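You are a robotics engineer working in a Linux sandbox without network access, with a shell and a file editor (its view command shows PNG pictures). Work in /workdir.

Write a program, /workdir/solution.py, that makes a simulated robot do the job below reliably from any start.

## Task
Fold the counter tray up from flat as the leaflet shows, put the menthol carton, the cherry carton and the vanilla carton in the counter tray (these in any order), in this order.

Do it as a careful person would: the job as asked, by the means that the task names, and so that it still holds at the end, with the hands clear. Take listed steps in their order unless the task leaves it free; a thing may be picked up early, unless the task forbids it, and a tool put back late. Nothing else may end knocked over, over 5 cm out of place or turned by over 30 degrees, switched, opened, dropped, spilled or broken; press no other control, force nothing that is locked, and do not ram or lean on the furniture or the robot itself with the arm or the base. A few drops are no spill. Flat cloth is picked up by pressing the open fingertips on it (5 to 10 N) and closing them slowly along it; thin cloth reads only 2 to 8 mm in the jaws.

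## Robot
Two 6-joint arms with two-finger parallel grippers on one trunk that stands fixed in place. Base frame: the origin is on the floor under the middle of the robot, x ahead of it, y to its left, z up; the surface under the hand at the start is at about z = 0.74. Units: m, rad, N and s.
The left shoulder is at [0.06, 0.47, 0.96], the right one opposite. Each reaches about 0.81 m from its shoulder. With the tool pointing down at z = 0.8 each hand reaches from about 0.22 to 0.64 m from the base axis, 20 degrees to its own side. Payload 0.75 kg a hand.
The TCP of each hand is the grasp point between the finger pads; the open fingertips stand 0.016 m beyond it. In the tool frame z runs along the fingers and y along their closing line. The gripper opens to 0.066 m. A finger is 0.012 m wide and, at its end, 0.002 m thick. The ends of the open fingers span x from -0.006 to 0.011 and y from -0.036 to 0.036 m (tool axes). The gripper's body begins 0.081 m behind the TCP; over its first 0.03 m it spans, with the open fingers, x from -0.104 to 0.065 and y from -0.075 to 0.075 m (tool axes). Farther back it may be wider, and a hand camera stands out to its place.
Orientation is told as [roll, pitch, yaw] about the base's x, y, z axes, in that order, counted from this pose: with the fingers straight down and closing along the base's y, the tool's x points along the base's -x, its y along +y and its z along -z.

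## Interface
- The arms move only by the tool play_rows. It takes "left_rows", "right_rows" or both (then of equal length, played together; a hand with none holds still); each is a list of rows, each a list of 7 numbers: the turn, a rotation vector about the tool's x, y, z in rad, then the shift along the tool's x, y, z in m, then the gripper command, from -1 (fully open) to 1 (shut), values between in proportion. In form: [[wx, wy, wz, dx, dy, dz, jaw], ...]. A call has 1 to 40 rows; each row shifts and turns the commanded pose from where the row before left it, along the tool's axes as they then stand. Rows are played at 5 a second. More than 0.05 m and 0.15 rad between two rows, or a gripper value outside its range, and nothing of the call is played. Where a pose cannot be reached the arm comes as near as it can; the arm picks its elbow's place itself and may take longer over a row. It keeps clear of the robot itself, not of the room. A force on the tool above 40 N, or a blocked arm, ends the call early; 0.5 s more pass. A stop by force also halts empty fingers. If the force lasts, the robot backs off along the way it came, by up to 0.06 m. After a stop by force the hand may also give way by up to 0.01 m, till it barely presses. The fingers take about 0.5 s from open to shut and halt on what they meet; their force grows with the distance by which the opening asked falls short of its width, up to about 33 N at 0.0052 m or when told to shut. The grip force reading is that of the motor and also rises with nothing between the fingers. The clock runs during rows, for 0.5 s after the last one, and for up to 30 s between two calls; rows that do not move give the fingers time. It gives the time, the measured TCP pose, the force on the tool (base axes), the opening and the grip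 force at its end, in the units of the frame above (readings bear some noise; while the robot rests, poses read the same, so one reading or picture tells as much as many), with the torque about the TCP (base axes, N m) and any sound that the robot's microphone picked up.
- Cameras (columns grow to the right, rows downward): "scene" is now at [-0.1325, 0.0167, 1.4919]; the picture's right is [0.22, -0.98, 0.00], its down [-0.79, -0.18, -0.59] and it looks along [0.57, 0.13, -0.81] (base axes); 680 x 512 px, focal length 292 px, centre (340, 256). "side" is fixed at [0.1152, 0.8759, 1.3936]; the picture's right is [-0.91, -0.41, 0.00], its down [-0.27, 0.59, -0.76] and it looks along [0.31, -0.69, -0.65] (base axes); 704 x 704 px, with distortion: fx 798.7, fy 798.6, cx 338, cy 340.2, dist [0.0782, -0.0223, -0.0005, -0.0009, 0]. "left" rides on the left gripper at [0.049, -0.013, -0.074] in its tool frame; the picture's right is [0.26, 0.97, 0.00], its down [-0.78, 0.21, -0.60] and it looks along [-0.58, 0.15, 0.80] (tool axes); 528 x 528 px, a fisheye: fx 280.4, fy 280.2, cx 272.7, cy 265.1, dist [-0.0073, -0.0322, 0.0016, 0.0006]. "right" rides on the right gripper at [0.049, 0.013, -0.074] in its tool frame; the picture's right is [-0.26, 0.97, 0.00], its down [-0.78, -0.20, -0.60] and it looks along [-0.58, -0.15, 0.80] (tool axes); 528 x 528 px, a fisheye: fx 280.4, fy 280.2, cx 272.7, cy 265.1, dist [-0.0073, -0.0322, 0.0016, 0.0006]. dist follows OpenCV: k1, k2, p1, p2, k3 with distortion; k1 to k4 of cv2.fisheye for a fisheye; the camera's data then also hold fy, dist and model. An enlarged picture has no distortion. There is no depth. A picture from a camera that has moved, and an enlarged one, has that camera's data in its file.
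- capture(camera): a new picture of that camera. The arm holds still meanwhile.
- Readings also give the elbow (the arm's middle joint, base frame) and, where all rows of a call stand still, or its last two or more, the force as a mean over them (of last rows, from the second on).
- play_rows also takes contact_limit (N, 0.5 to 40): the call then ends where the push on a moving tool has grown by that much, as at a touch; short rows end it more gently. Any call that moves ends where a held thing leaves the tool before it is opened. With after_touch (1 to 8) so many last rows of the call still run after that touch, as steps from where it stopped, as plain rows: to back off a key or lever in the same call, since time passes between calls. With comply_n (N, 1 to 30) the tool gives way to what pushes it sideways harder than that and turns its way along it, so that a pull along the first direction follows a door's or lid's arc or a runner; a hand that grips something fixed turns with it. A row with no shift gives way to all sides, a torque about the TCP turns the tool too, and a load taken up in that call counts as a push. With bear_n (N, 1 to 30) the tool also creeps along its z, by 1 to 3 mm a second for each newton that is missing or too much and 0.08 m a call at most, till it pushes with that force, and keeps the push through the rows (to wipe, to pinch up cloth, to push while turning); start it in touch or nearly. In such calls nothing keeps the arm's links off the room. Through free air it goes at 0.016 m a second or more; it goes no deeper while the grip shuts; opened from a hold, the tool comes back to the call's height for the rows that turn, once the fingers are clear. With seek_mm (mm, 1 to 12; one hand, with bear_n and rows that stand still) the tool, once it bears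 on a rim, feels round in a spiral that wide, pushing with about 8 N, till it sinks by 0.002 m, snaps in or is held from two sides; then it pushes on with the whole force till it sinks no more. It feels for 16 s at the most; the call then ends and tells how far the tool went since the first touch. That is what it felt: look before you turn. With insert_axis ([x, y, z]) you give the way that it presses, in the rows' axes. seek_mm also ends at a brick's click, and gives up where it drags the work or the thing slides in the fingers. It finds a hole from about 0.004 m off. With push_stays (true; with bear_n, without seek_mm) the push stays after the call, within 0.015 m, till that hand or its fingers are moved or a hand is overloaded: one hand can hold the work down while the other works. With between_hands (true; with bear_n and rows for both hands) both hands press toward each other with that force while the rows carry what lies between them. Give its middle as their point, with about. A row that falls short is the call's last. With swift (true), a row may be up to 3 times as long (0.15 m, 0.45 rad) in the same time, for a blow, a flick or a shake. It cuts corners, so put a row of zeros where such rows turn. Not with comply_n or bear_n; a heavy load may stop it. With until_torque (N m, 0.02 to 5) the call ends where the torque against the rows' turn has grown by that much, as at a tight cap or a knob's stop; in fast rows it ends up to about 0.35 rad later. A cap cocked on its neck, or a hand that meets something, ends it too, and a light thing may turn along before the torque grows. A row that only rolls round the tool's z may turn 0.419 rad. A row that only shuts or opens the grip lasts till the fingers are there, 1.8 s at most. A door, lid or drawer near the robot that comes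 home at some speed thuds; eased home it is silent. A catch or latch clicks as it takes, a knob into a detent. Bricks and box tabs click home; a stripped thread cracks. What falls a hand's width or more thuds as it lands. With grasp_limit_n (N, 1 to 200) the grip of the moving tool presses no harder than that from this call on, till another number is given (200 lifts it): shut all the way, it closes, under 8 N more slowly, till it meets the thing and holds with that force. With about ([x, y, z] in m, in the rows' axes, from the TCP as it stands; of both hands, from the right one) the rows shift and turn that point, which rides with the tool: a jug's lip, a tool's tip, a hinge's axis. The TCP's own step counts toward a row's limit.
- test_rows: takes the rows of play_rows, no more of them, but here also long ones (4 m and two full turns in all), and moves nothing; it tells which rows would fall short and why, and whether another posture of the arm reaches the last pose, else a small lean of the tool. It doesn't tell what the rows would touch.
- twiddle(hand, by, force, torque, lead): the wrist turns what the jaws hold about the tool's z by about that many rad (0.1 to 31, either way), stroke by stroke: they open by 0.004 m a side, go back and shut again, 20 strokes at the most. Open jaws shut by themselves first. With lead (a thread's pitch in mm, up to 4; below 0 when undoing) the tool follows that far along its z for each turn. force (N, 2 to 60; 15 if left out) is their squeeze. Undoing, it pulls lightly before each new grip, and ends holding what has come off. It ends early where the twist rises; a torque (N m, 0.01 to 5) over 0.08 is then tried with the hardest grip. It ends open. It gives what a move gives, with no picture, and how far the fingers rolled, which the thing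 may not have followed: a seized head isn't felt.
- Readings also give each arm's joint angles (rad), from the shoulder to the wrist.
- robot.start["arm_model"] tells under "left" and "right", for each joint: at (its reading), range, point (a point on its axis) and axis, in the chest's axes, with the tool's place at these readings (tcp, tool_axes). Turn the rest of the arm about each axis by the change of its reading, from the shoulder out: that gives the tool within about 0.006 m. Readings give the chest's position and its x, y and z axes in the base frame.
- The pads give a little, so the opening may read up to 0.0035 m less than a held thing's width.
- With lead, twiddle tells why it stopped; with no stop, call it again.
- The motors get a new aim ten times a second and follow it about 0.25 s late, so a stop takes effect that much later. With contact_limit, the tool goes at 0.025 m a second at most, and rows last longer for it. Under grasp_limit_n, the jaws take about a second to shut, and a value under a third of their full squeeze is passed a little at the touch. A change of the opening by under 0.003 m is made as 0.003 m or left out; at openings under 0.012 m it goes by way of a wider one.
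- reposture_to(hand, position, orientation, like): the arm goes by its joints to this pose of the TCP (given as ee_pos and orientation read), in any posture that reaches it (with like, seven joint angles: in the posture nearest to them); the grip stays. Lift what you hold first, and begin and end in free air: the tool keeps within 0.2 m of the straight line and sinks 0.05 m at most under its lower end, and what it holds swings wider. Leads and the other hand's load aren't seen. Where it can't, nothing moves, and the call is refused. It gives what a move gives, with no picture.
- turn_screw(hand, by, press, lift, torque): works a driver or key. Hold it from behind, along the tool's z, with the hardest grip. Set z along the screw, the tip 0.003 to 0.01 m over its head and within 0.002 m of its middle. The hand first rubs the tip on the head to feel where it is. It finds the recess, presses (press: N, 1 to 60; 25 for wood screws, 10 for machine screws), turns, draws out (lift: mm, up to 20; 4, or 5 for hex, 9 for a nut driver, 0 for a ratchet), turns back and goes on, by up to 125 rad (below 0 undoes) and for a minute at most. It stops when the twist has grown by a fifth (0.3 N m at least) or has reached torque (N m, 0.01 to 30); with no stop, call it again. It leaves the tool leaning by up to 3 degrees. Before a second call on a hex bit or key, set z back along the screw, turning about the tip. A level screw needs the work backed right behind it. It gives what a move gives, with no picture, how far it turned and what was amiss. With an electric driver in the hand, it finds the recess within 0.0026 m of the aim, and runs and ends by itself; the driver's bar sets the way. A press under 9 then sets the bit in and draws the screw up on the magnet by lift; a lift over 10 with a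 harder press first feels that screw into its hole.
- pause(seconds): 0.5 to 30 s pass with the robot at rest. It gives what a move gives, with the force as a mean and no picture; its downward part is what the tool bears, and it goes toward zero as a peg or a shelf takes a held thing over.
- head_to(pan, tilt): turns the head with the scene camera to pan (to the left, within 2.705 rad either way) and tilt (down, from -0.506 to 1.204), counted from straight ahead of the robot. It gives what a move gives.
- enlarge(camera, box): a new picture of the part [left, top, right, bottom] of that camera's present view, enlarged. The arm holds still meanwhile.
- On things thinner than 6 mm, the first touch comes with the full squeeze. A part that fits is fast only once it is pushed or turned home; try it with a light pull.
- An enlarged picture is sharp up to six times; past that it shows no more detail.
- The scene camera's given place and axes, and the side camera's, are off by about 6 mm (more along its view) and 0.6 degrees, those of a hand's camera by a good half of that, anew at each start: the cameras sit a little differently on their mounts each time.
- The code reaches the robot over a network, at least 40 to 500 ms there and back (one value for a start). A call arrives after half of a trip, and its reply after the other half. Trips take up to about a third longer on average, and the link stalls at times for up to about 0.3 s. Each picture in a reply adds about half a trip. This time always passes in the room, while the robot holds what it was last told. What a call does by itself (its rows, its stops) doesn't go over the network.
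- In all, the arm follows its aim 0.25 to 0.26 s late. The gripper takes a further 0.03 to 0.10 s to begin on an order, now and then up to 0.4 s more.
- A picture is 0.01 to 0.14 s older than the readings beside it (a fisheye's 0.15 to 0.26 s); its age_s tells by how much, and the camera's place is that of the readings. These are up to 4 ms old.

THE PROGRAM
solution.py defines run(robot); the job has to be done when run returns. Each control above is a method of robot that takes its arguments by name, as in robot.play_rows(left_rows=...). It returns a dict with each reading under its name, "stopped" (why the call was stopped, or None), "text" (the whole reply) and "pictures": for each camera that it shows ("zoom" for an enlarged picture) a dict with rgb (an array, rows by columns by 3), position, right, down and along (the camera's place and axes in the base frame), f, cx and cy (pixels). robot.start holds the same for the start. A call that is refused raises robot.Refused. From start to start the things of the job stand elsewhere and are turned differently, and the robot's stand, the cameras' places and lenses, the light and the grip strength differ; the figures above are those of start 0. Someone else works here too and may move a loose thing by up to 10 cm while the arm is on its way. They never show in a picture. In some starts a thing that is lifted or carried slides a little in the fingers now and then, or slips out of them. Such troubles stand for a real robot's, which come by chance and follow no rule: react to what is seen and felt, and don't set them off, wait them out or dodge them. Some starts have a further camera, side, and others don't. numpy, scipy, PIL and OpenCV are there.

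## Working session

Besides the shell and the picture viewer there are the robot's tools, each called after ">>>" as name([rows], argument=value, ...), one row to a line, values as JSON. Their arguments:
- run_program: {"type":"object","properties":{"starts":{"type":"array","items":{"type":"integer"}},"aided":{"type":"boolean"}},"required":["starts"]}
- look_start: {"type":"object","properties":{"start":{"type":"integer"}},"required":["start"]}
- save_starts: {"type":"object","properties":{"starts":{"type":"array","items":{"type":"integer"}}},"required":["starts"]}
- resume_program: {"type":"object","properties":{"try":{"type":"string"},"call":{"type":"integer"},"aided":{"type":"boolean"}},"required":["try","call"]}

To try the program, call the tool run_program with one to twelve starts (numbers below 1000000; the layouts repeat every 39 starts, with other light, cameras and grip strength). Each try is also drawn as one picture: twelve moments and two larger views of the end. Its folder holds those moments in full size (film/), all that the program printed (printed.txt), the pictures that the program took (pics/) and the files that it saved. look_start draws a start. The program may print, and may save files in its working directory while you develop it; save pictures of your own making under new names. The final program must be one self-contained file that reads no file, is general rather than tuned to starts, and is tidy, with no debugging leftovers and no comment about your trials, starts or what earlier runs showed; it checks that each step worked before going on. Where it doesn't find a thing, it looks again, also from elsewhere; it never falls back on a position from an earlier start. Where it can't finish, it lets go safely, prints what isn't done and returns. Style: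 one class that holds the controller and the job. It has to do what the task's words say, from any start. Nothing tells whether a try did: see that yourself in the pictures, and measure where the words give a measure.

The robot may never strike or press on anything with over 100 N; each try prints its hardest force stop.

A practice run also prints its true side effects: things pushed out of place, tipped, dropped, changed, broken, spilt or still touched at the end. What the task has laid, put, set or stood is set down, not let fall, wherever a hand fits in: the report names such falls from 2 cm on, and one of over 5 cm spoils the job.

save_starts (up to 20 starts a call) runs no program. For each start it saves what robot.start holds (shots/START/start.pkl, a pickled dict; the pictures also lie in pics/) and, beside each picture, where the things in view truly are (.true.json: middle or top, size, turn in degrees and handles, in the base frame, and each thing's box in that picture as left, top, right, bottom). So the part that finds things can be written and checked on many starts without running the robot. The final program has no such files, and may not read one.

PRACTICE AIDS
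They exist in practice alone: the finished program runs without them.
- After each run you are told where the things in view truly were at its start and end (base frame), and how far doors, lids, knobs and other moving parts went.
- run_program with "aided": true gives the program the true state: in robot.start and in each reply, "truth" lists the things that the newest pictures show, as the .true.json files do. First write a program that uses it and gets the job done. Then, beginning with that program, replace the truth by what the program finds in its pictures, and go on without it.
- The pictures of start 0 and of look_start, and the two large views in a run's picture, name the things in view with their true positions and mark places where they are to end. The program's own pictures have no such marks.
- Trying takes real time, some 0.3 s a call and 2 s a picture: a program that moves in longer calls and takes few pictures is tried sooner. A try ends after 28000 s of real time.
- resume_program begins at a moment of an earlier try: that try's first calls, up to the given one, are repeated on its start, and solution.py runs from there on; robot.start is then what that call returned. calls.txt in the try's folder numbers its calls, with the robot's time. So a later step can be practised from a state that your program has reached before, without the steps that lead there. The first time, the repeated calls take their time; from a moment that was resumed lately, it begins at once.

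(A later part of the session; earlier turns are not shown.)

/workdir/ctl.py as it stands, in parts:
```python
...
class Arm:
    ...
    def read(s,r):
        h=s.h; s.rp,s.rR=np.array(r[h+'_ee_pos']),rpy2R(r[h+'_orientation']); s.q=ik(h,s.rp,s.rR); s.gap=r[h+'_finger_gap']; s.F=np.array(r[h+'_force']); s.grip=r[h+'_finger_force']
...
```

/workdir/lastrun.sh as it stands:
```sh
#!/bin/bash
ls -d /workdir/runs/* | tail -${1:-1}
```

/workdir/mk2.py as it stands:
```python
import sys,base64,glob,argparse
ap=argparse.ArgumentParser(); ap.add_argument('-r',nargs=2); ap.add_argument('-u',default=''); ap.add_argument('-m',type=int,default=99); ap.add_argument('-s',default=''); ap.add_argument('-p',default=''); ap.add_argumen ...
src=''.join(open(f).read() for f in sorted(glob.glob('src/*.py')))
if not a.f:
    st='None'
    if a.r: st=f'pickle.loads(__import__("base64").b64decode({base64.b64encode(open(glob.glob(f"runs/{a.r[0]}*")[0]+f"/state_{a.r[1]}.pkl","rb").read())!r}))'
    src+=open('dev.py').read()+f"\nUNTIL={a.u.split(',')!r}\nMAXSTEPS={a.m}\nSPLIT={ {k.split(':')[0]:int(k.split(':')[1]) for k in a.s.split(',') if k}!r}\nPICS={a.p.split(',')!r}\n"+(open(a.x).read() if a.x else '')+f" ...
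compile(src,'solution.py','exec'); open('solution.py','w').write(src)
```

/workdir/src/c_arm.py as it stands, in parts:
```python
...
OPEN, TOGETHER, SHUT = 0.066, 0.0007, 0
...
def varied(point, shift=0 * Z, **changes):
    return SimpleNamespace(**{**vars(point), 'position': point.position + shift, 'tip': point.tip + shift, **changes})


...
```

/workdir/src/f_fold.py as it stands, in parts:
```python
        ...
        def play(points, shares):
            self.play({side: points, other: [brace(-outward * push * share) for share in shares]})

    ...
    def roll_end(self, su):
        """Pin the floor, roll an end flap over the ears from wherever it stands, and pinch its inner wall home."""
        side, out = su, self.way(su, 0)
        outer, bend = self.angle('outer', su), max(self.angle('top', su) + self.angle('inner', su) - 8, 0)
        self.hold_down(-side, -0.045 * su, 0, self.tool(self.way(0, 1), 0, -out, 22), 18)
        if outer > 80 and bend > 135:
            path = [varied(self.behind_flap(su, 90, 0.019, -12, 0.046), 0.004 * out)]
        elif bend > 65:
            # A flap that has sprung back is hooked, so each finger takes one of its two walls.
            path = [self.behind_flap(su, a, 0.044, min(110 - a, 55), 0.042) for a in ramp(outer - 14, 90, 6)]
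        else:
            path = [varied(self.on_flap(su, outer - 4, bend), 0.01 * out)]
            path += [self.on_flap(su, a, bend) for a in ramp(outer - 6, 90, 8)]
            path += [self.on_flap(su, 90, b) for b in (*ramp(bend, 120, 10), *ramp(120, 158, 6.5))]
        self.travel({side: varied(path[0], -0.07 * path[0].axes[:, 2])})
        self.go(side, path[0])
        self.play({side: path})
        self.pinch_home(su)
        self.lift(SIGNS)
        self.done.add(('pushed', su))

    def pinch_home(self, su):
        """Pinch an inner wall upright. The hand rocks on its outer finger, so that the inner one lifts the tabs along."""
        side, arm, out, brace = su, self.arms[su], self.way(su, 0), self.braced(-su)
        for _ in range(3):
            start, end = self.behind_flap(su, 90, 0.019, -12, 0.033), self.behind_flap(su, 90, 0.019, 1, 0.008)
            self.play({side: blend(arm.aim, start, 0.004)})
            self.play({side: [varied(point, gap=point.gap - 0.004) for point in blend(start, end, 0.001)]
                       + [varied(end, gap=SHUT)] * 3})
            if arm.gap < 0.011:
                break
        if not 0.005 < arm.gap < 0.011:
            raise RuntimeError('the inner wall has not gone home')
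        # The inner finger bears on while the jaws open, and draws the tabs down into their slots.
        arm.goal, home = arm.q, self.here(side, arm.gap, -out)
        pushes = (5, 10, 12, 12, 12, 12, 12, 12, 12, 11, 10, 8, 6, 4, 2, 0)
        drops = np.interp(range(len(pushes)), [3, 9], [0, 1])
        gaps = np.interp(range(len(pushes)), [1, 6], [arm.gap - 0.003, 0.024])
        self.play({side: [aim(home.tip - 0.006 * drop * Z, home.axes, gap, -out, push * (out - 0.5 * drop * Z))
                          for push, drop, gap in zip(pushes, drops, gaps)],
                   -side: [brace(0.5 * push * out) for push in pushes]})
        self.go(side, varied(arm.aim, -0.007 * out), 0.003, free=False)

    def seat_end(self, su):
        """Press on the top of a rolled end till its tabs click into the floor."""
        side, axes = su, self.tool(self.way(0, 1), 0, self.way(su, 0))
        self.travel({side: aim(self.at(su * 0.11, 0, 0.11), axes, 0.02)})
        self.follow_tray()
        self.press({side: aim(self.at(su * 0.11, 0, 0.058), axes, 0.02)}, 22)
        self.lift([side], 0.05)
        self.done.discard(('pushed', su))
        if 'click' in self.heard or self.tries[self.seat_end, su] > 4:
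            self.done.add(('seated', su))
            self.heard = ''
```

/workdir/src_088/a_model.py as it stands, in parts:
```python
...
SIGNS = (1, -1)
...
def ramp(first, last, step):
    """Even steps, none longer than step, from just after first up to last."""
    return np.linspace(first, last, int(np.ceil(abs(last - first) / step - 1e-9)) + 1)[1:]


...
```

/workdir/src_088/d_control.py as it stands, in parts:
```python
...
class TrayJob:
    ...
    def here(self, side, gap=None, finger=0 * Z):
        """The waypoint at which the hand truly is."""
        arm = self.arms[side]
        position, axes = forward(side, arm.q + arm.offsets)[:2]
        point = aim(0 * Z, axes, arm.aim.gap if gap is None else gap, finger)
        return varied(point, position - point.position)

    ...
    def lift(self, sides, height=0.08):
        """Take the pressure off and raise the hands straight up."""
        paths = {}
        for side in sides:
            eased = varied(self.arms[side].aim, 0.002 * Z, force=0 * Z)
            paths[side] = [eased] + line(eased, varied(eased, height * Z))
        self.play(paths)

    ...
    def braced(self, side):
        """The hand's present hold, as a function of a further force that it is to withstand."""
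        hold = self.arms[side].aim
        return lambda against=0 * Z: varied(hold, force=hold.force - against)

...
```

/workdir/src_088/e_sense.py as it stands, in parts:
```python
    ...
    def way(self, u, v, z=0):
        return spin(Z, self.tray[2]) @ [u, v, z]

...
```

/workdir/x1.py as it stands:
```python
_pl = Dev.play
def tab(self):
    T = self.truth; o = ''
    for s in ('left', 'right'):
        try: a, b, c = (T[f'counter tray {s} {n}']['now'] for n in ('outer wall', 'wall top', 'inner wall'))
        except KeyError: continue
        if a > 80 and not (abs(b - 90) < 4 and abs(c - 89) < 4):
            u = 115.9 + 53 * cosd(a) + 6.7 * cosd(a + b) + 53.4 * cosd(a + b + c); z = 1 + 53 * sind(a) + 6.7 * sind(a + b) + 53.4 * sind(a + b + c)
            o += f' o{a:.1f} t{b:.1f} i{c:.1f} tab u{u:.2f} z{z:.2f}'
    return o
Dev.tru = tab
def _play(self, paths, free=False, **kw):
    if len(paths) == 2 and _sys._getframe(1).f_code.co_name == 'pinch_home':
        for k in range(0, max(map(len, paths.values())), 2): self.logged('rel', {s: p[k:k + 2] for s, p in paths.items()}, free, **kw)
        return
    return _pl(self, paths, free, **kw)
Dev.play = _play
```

>>> resume_program(try="095_start38", call=467, aided=true)

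```text
start 38: the program ran to its end; ended at 1064 s after 45 calls; force stops 0; side effects: none; picture: runs/096_start38/film.png
truly, at the start (base frame, m): counter tray middle [0.398, 0.028, 0.741], turned 63.0 degrees; menthol carton middle [0.47, 0.325, 0.762], turned 18.0 degrees; counter tray inside top [0.394, 0.03, 0.743], turned 63.0 degrees; cherry carton middle [0.606, -0.186, 0.762], turned -62.0 degrees; vanilla carton middle [0.343, -0.235, 0.762], turned -24.0 degrees; counter tray left wall top middle [0.321, -0.126, 0.741], turned to 0.0 degrees (shut 90.0, open 0.0); counter tray left outer wall middle [0.334, -0.099, 0.741], turned to 0.0 degrees (shut 90.0, open 0.0); counter tray left inner wall middle [0.308, -0.152, 0.741], turned to 0.0 degrees (shut 90.0, open 0.0); counter tray left front ear middle [0.413, -0.136, 0.741], turned to 0.0 degrees (shut 90.0, open 0.0); counter tray left back ear middle [0.258, -0.058, 0.741], turned to 0.0 degrees (shut 90.0, open 0.0); counter tray back wall middle [0.319, 0.068, 0.741], turned to 0.0 degrees (shut 90.0, open 0.0); counter tray right back ear middle [0.383, 0.192, 0.741], turned to 0.0 degrees (shut 90.0, open 0.0); counter tray front wall middle [0.477, -0.011, 0.741], turned to 0.0 degrees (shut 90.0, open 0.0); counter tray right outer wall middle [0.462, 0.156, 0.741], turned to 0.0 degrees (shut 90.0, open 0.0); counter tray right wall top middle [0.475, 0.182, 0.741], turned to 0.0 degrees (shut 90.0, open 0.0); counter tray right inner wall middle [0.488, 0.209, 0.741], turned to 0.0 degrees (shut 90.0, open 0.0)
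truly, at the end (base frame, m): counter tray middle [0.389, -0.014, 0.741], turned 88.0 degrees; menthol carton middle [0.44, 0.364, 0.762], turned -179.0 degrees; counter tray inside top [0.385, -0.014, 0.743], turned 88.0 degrees; cherry carton middle [0.606, -0.186, 0.762], turned -62.0 degrees; vanilla carton middle [0.363, -0.358, 0.762], turned -179.0 degrees; counter tray left wall top middle [0.385, -0.126, 0.794], turned to 90.6 degrees (shut 90.0, open 0.0); counter tray left outer wall middle [0.385, -0.13, 0.768], turned to 89.5 degrees (shut 90.0, open 0.0); counter tray left back ear middle [0.35, -0.125, 0.767], turned to 89.5 degrees (shut 90.0, open 0.0); counter tray left inner wall middle [0.385, -0.123, 0.768], turned to 88.6 degrees (shut 90.0, open 0.0); counter tray left front ear middle [0.42, -0.128, 0.767], turned to 89.5 degrees (shut 90.0, open 0.0); counter tray right wall top middle [0.393, 0.099, 0.794], turned to 90.7 degrees (shut 90.0, open 0.0); counter tray right outer wall middle [0.394, 0.102, 0.768], turned to 89.5 degrees (shut 90.0, open 0.0); counter tray right back ear middle [0.359, 0.1, 0.767], turned to 89.5 degrees (shut 90.0, open 0.0); counter tray right inner wall middle [0.393, 0.095, 0.768], turned to 88.5 degrees (shut 90.0, open 0.0); counter tray right front ear middle [0.428, 0.097, 0.767], turned to 89.5 degrees (shut 90.0, open 0.0)
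truly, parts that move: counter tray left wall top turns from 90 (shut) to 0 (open) degrees: 0 at the start, 0 to 99.6 on the way, 90.6 at the end; counter tray left outer wall turns from 90 (shut) to 0 (open) degrees: 0 at the start, -1.8 to 90.4 on the way, 89.5 at the end; counter tray left inner wall turns from 90 (shut) to 0 (open) degrees: 0 at the start, -0.1 to 110 on the way, 88.6 at the end; counter tray left front ear turns from 90 (shut) to 0 (open) degrees: 0 at the start, -39.9 to 166.9 on the way, 89.5 at the end; counter tray left back ear turns from 90 (shut) to 0 (open) degrees: 0 at the start, -59.1 to 160.4 on the way, 89.5 at the end; counter tray back wall turns from 90 (shut) to 0 (open) degrees: 0 at the start, 0 to 155.2 on the way, 89.4 at the end; counter tray right back ear turns from 90 (shut) to 0 (open) degrees: 0 at the start, -59.1 to 161.5 on the way, 89.5 at the end; counter tray front wall turns from 90 (shut) to 0 (open) degrees: 0 at the start, 0 to 150.3 on the way, 89.3 at the end
```

```bash
cd /workdir; grep 'tab u\|>>' $(./lastrun.sh)/log.txt | grep -v 'look\|LOOK' | sed -E 's/l@\[4.*g0//' | cut -c1-150
```

```text
  482 _play<roll_end r@[-92,0,13] e[1.1 1.1 2.9] F[6,8,-2] g61  o90.4 t99.6 i56.4 tab u87.55 z3.90
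  483 _play<pinch_home r@[-124,0,19] e[0.  1.9 0.7] F[-7,-7,4] g33  o88.8 t98.4 i58.3 tab u88.22 z4.56
  484 _play<pinch_home r@[-117,0,19] e[ 0.4  0.9 -1.1] F[8,8,-6] g8  o90.0 t70.1 i110.0 tab u109.69 z2.88
  485 rel r@[-108,0,18] e[-0.1 -1.6 -0.2] F[0,9,2] g8   o90.0 t70.2 i109.9 tab u109.69 z2.87
  486 rel r@[-108,0,18] e[ 1.5 -1.6 -0.7] F[4,14,-8] g14   o89.8 t73.0 i107.2 tab u109.68 z2.58
  487 rel r@[-108,0,16] e[ 2.9 -1.2  0.6] F[7,16,-1] g22   o89.8 t75.3 i105.0 tab u109.70 z2.32
  488 rel r@[-108,0,14] e[ 3.3 -1.8  1.2] F[4,12,6] g26   o89.6 t79.8 i100.6 tab u109.68 z1.83
   >> heard: click, click
  489 rel r@[-108,0,12] e[ 3.4 -2.   2.8] F[1,8,7] g26   o89.6 t80.2 i100.2 tab u109.68 z1.79
  490 rel r@[-108,0,12] e[ 3.5 -1.7  2.4] F[-2,1,-3] g26   o89.6 t80.2 i100.2 tab u109.68 z1.79
  491 rel r@[-108,0,12] e[ 2.6 -0.6  3.1] F[-1,-2,-2] g25   o89.6 t80.2 i100.2 tab u109.68 z1.79
  492 rel r@[-108,0,12] e[0.2 2.1 3.5] F[1,1,-3] g24   o89.5 t80.1 i99.0 tab u108.47 z1.82
  493 _play<go r@[-101,0,12] e[-0.5  1.4 -0.6] F[-6,-7,2] g24  o89.5 t80.1 i99.0 tab u108.47 z1.82
  494 _play<lift  r@[-101,0,94] e[-0.9  1.   0. ] F[0,-1,-4] g24  o89.5 t80.1 i99.0 tab u108.47 z1.82
  503 _play<press r@[-110,0,58] e[-1.4  2.  -0.3] F[2,1,5] g20  o89.6 t80.1 i99.0 tab u108.47 z1.81
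```

```bash
cd /workdir; python3 - <<'E'
s=open('src/f_fold.py').read()
a=s.index("        # The inner finger bears on while"); b=s.index('    def seat_end(self, su):')
s=s[:a]+'''        # A light grip keeps the wall upright while the fingers slide down it and draw the tabs into their slots.
        arm.goal, home = arm.q, self.here(side, SHUT)
        self.play({side: [home] * 3 + [varied(home, -0.005 * k * Z, force=-12 * k * Z) for k in (*ramp(0, 1, 0.2), 1, 1, 1)]},
                  grasp_limit_n=9)

'''+s[b:]
s=s.replace("side, arm, out, brace = su, self.arms[su], self.way(su, 0), self.braced(-su)","side, arm = su, self.arms[su]")
s=s.replace("""        self.pinch_home(su)
        self.lift(SIGNS)
""","""        try:
            self.pinch_home(su)
        finally:
            self.play({side: [varied(self.arms[side].aim, gap=OPEN, force=0 * Z)] * 3}, grasp_limit_n=200)
            self.lift([side])
        self.lift([-side])
""")
open('src/f_fold.py','w').write(s)
E
python3 - <<'E'
s=open('/workdir/x1.py').read(); open('/workdir/x1.py','w').write(s[s.index('def tab'):s.index('def _play')])
E
python3 mk2.py -r 095_start38 467 -m 1 -x x1.py
```

```text
(no output)
```

>>> resume_program(try="095_start38", call=467, aided=true)

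```text
start 38: the program ran to its end; ended at 1037 s after 26 calls; force stops 0; side effects: none; picture: runs/097_start38/film.png
truly, at the start (base frame, m): counter tray middle [0.398, 0.028, 0.741], turned 63.0 degrees; menthol carton middle [0.47, 0.325, 0.762], turned 18.0 degrees; counter tray inside top [0.394, 0.03, 0.743], turned 63.0 degrees; cherry carton middle [0.606, -0.186, 0.762], turned -62.0 degrees; vanilla carton middle [0.343, -0.235, 0.762], turned -24.0 degrees; counter tray left wall top middle [0.321, -0.126, 0.741], turned to 0.0 degrees (shut 90.0, open 0.0); counter tray left outer wall middle [0.334, -0.099, 0.741], turned to 0.0 degrees (shut 90.0, open 0.0); counter tray left inner wall middle [0.308, -0.152, 0.741], turned to 0.0 degrees (shut 90.0, open 0.0); counter tray left front ear middle [0.413, -0.136, 0.741], turned to 0.0 degrees (shut 90.0, open 0.0); counter tray left back ear middle [0.258, -0.058, 0.741], turned to 0.0 degrees (shut 90.0, open 0.0); counter tray back wall middle [0.319, 0.068, 0.741], turned to 0.0 degrees (shut 90.0, open 0.0); counter tray right back ear middle [0.383, 0.192, 0.741], turned to 0.0 degrees (shut 90.0, open 0.0); counter tray front wall middle [0.477, -0.011, 0.741], turned to 0.0 degrees (shut 90.0, open 0.0); counter tray right outer wall middle [0.462, 0.156, 0.741], turned to 0.0 degrees (shut 90.0, open 0.0); counter tray right wall top middle [0.475, 0.182, 0.741], turned to 0.0 degrees (shut 90.0, open 0.0); counter tray right inner wall middle [0.488, 0.209, 0.741], turned to 0.0 degrees (shut 90.0, open 0.0)
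truly, at the end (base frame, m): counter tray middle [0.389, -0.012, 0.741], turned 88.0 degrees; menthol carton middle [0.44, 0.364, 0.762], turned -179.0 degrees; counter tray inside top [0.385, -0.012, 0.743], turned 88.0 degrees; cherry carton middle [0.606, -0.186, 0.762], turned -62.0 degrees; vanilla carton middle [0.363, -0.358, 0.762], turned -179.0 degrees; counter tray left wall top middle [0.385, -0.125, 0.795], turned to 77.0 degrees (shut 90.0, open 0.0); counter tray left outer wall middle [0.385, -0.128, 0.768], turned to 89.6 degrees (shut 90.0, open 0.0); counter tray left back ear middle [0.35, -0.123, 0.767], turned to 89.5 degrees (shut 90.0, open 0.0); counter tray left inner wall middle [0.385, -0.121, 0.77], turned to 102.1 degrees (shut 90.0, open 0.0); counter tray left front ear middle [0.42, -0.126, 0.768], turned to 89.5 degrees (shut 90.0, open 0.0); counter tray right wall top middle [0.394, 0.1, 0.794], turned to 90.8 degrees (shut 90.0, open 0.0); counter tray right outer wall middle [0.394, 0.104, 0.768], turned to 89.5 degrees (shut 90.0, open 0.0); counter tray right back ear middle [0.359, 0.102, 0.767], turned to 89.5 degrees (shut 90.0, open 0.0); counter tray right inner wall middle [0.394, 0.097, 0.768], turned to 88.5 degrees (shut 90.0, open 0.0)
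truly, parts that move: counter tray left wall top turns from 90 (shut) to 0 (open) degrees: 0 at the start, 0 to 99.6 on the way, 77 at the end; counter tray left outer wall turns from 90 (shut) to 0 (open) degrees: 0 at the start, 0 to 90.4 on the way, 89.6 at the end; counter tray left inner wall turns from 90 (shut) to 0 (open) degrees: 0 at the start, 0 to 111.2 on the way, 102.1 at the end; counter tray left front ear turns from 90 (shut) to 0 (open) degrees: 0 at the start, 0 to 90 on the way, 89.5 at the end; counter tray left back ear turns from 90 (shut) to 0 (open) degrees: 0 at the start, 0 to 90 on the way, 89.5 at the end; counter tray back wall turns from 90 (shut) to 0 (open) degrees: 0 at the start, 0 to 89.2 on the way, 89.2 at the end; counter tray right back ear turns from 90 (shut) to 0 (open) degrees: 0 at the start, 0 to 89.5 on the way, 89.5 at the end; counter tray front wall turns from 90 (shut) to 0 (open) degrees: 0 at the start, 0 to 88.3 on the way, 88.3 at the end
```

```bash
cd /workdir; grep 'tab u\|>>' $(./lastrun.sh)/log.txt | grep -v 'look\|LOOK' | sed -E 's/l@\[4.*g0//' | cut -c1-150
```

```text
  482 roll_end<attempt r@[-92,0,13] e[1.2 1.6 2.8] F[5,7,-2] g61  o90.4 t99.6 i55.7 tab u86.96 z4.17
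  483 pinch_home<roll_end r@[-124,0,19] e[0.  2.4 0.6] F[-6,-7,3] g34  o88.8 t98.2 i57.7 tab u87.54 z4.89
  484 pinch_home<roll_end r@[-117,0,19] e[-0.2  1.3 -0.8] F[6,6,-7] g9  o90.0 t68.8 i111.2 tab u109.65 z3.02
  485 pinch_home<roll_end r@[-112,0,13] e[-0.  -0.1  3.8] F[-4,-5,17] g9  o89.7 t76.7 i103.6 tab u109.67 z2.17
  486 roll_end<attempt r@[-112,0,13] e[1.8 2.8 2. ] F[0,-1,-4] g66  o89.6 t77.0 i102.1 tab u108.54 z2.17
  487 lift<roll_end r@[-112,0,95] e[ 0.7  1.4 -0.4] F[0,0,-5] g66  o89.6 t77.0 i102.1 tab u108.54 z2.17
  488 lift<roll_end   o89.6 t77.0 i102.1 tab u108.54 z2.17
```

```bash
cd /workdir && ls && wc -l src/*.py
```

```text
an1.py
an2.py
an3.py
an4.py
an5.py
an6.py
an7.py
cal.pkl
ct.py
ct2.py
ct3.py
ct4.py
ctl.py
dev.py
e1.py
e10.py
e11.py
e12.py
e13.py
e14.py
e15.py
e16.py
e17.py
e18.py
e19.py
e2.py
e20.py
e21.py
e22.py
e23.py
e24.py
e25.py
e26.py
e27.py
e28.py
e29.py
e3.py
e30.py
e31.py
e32.py
e33.py
e34.py
e35.py
e36.py
e37.py
e38.py
e39.py
e4.py
e40.py
e41.py
e42.py
e43.py
e44.py
e45.py
e46.py
e47.py
e48.py
e49.py
e5.py
e6.py
e7.py
e8.py
e9.py
ed1.py
ed2.py
ed3.py
ed4.py
ed5.py
ed6.py
ed7.py
ed8.py
geo.py
hv.pkl
hv.py
kin.py
lastrun.sh
lay.py
lg.sh
lib0.py
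mk.py
mk2.py
mont.py
off.py
offj.py
ops.py
ortho.py
patch_log.py
pics
poses.pkl
rl.sh
runs
seg.sh
shots
sm.py
sm2.py
solution.py
src
src_078
src_084
src_088
start0
sub.py
summ.py
t1.py
t2.py
t3.py
t4.py
t5.py
t6.py
t7.py
v
vis0.py
vlib.py
vo.py
vt.py
vt2.py
vt3.py
x1.py
  153 src/a_model.py
  299 src/b_vision.py
  126 src/c_arm.py
  227 src/d_control.py
  160 src/e_sense.py
  417 src/f_fold.py
  274 src/g_job.py
    2 src/h_main.py
 1658 total
```

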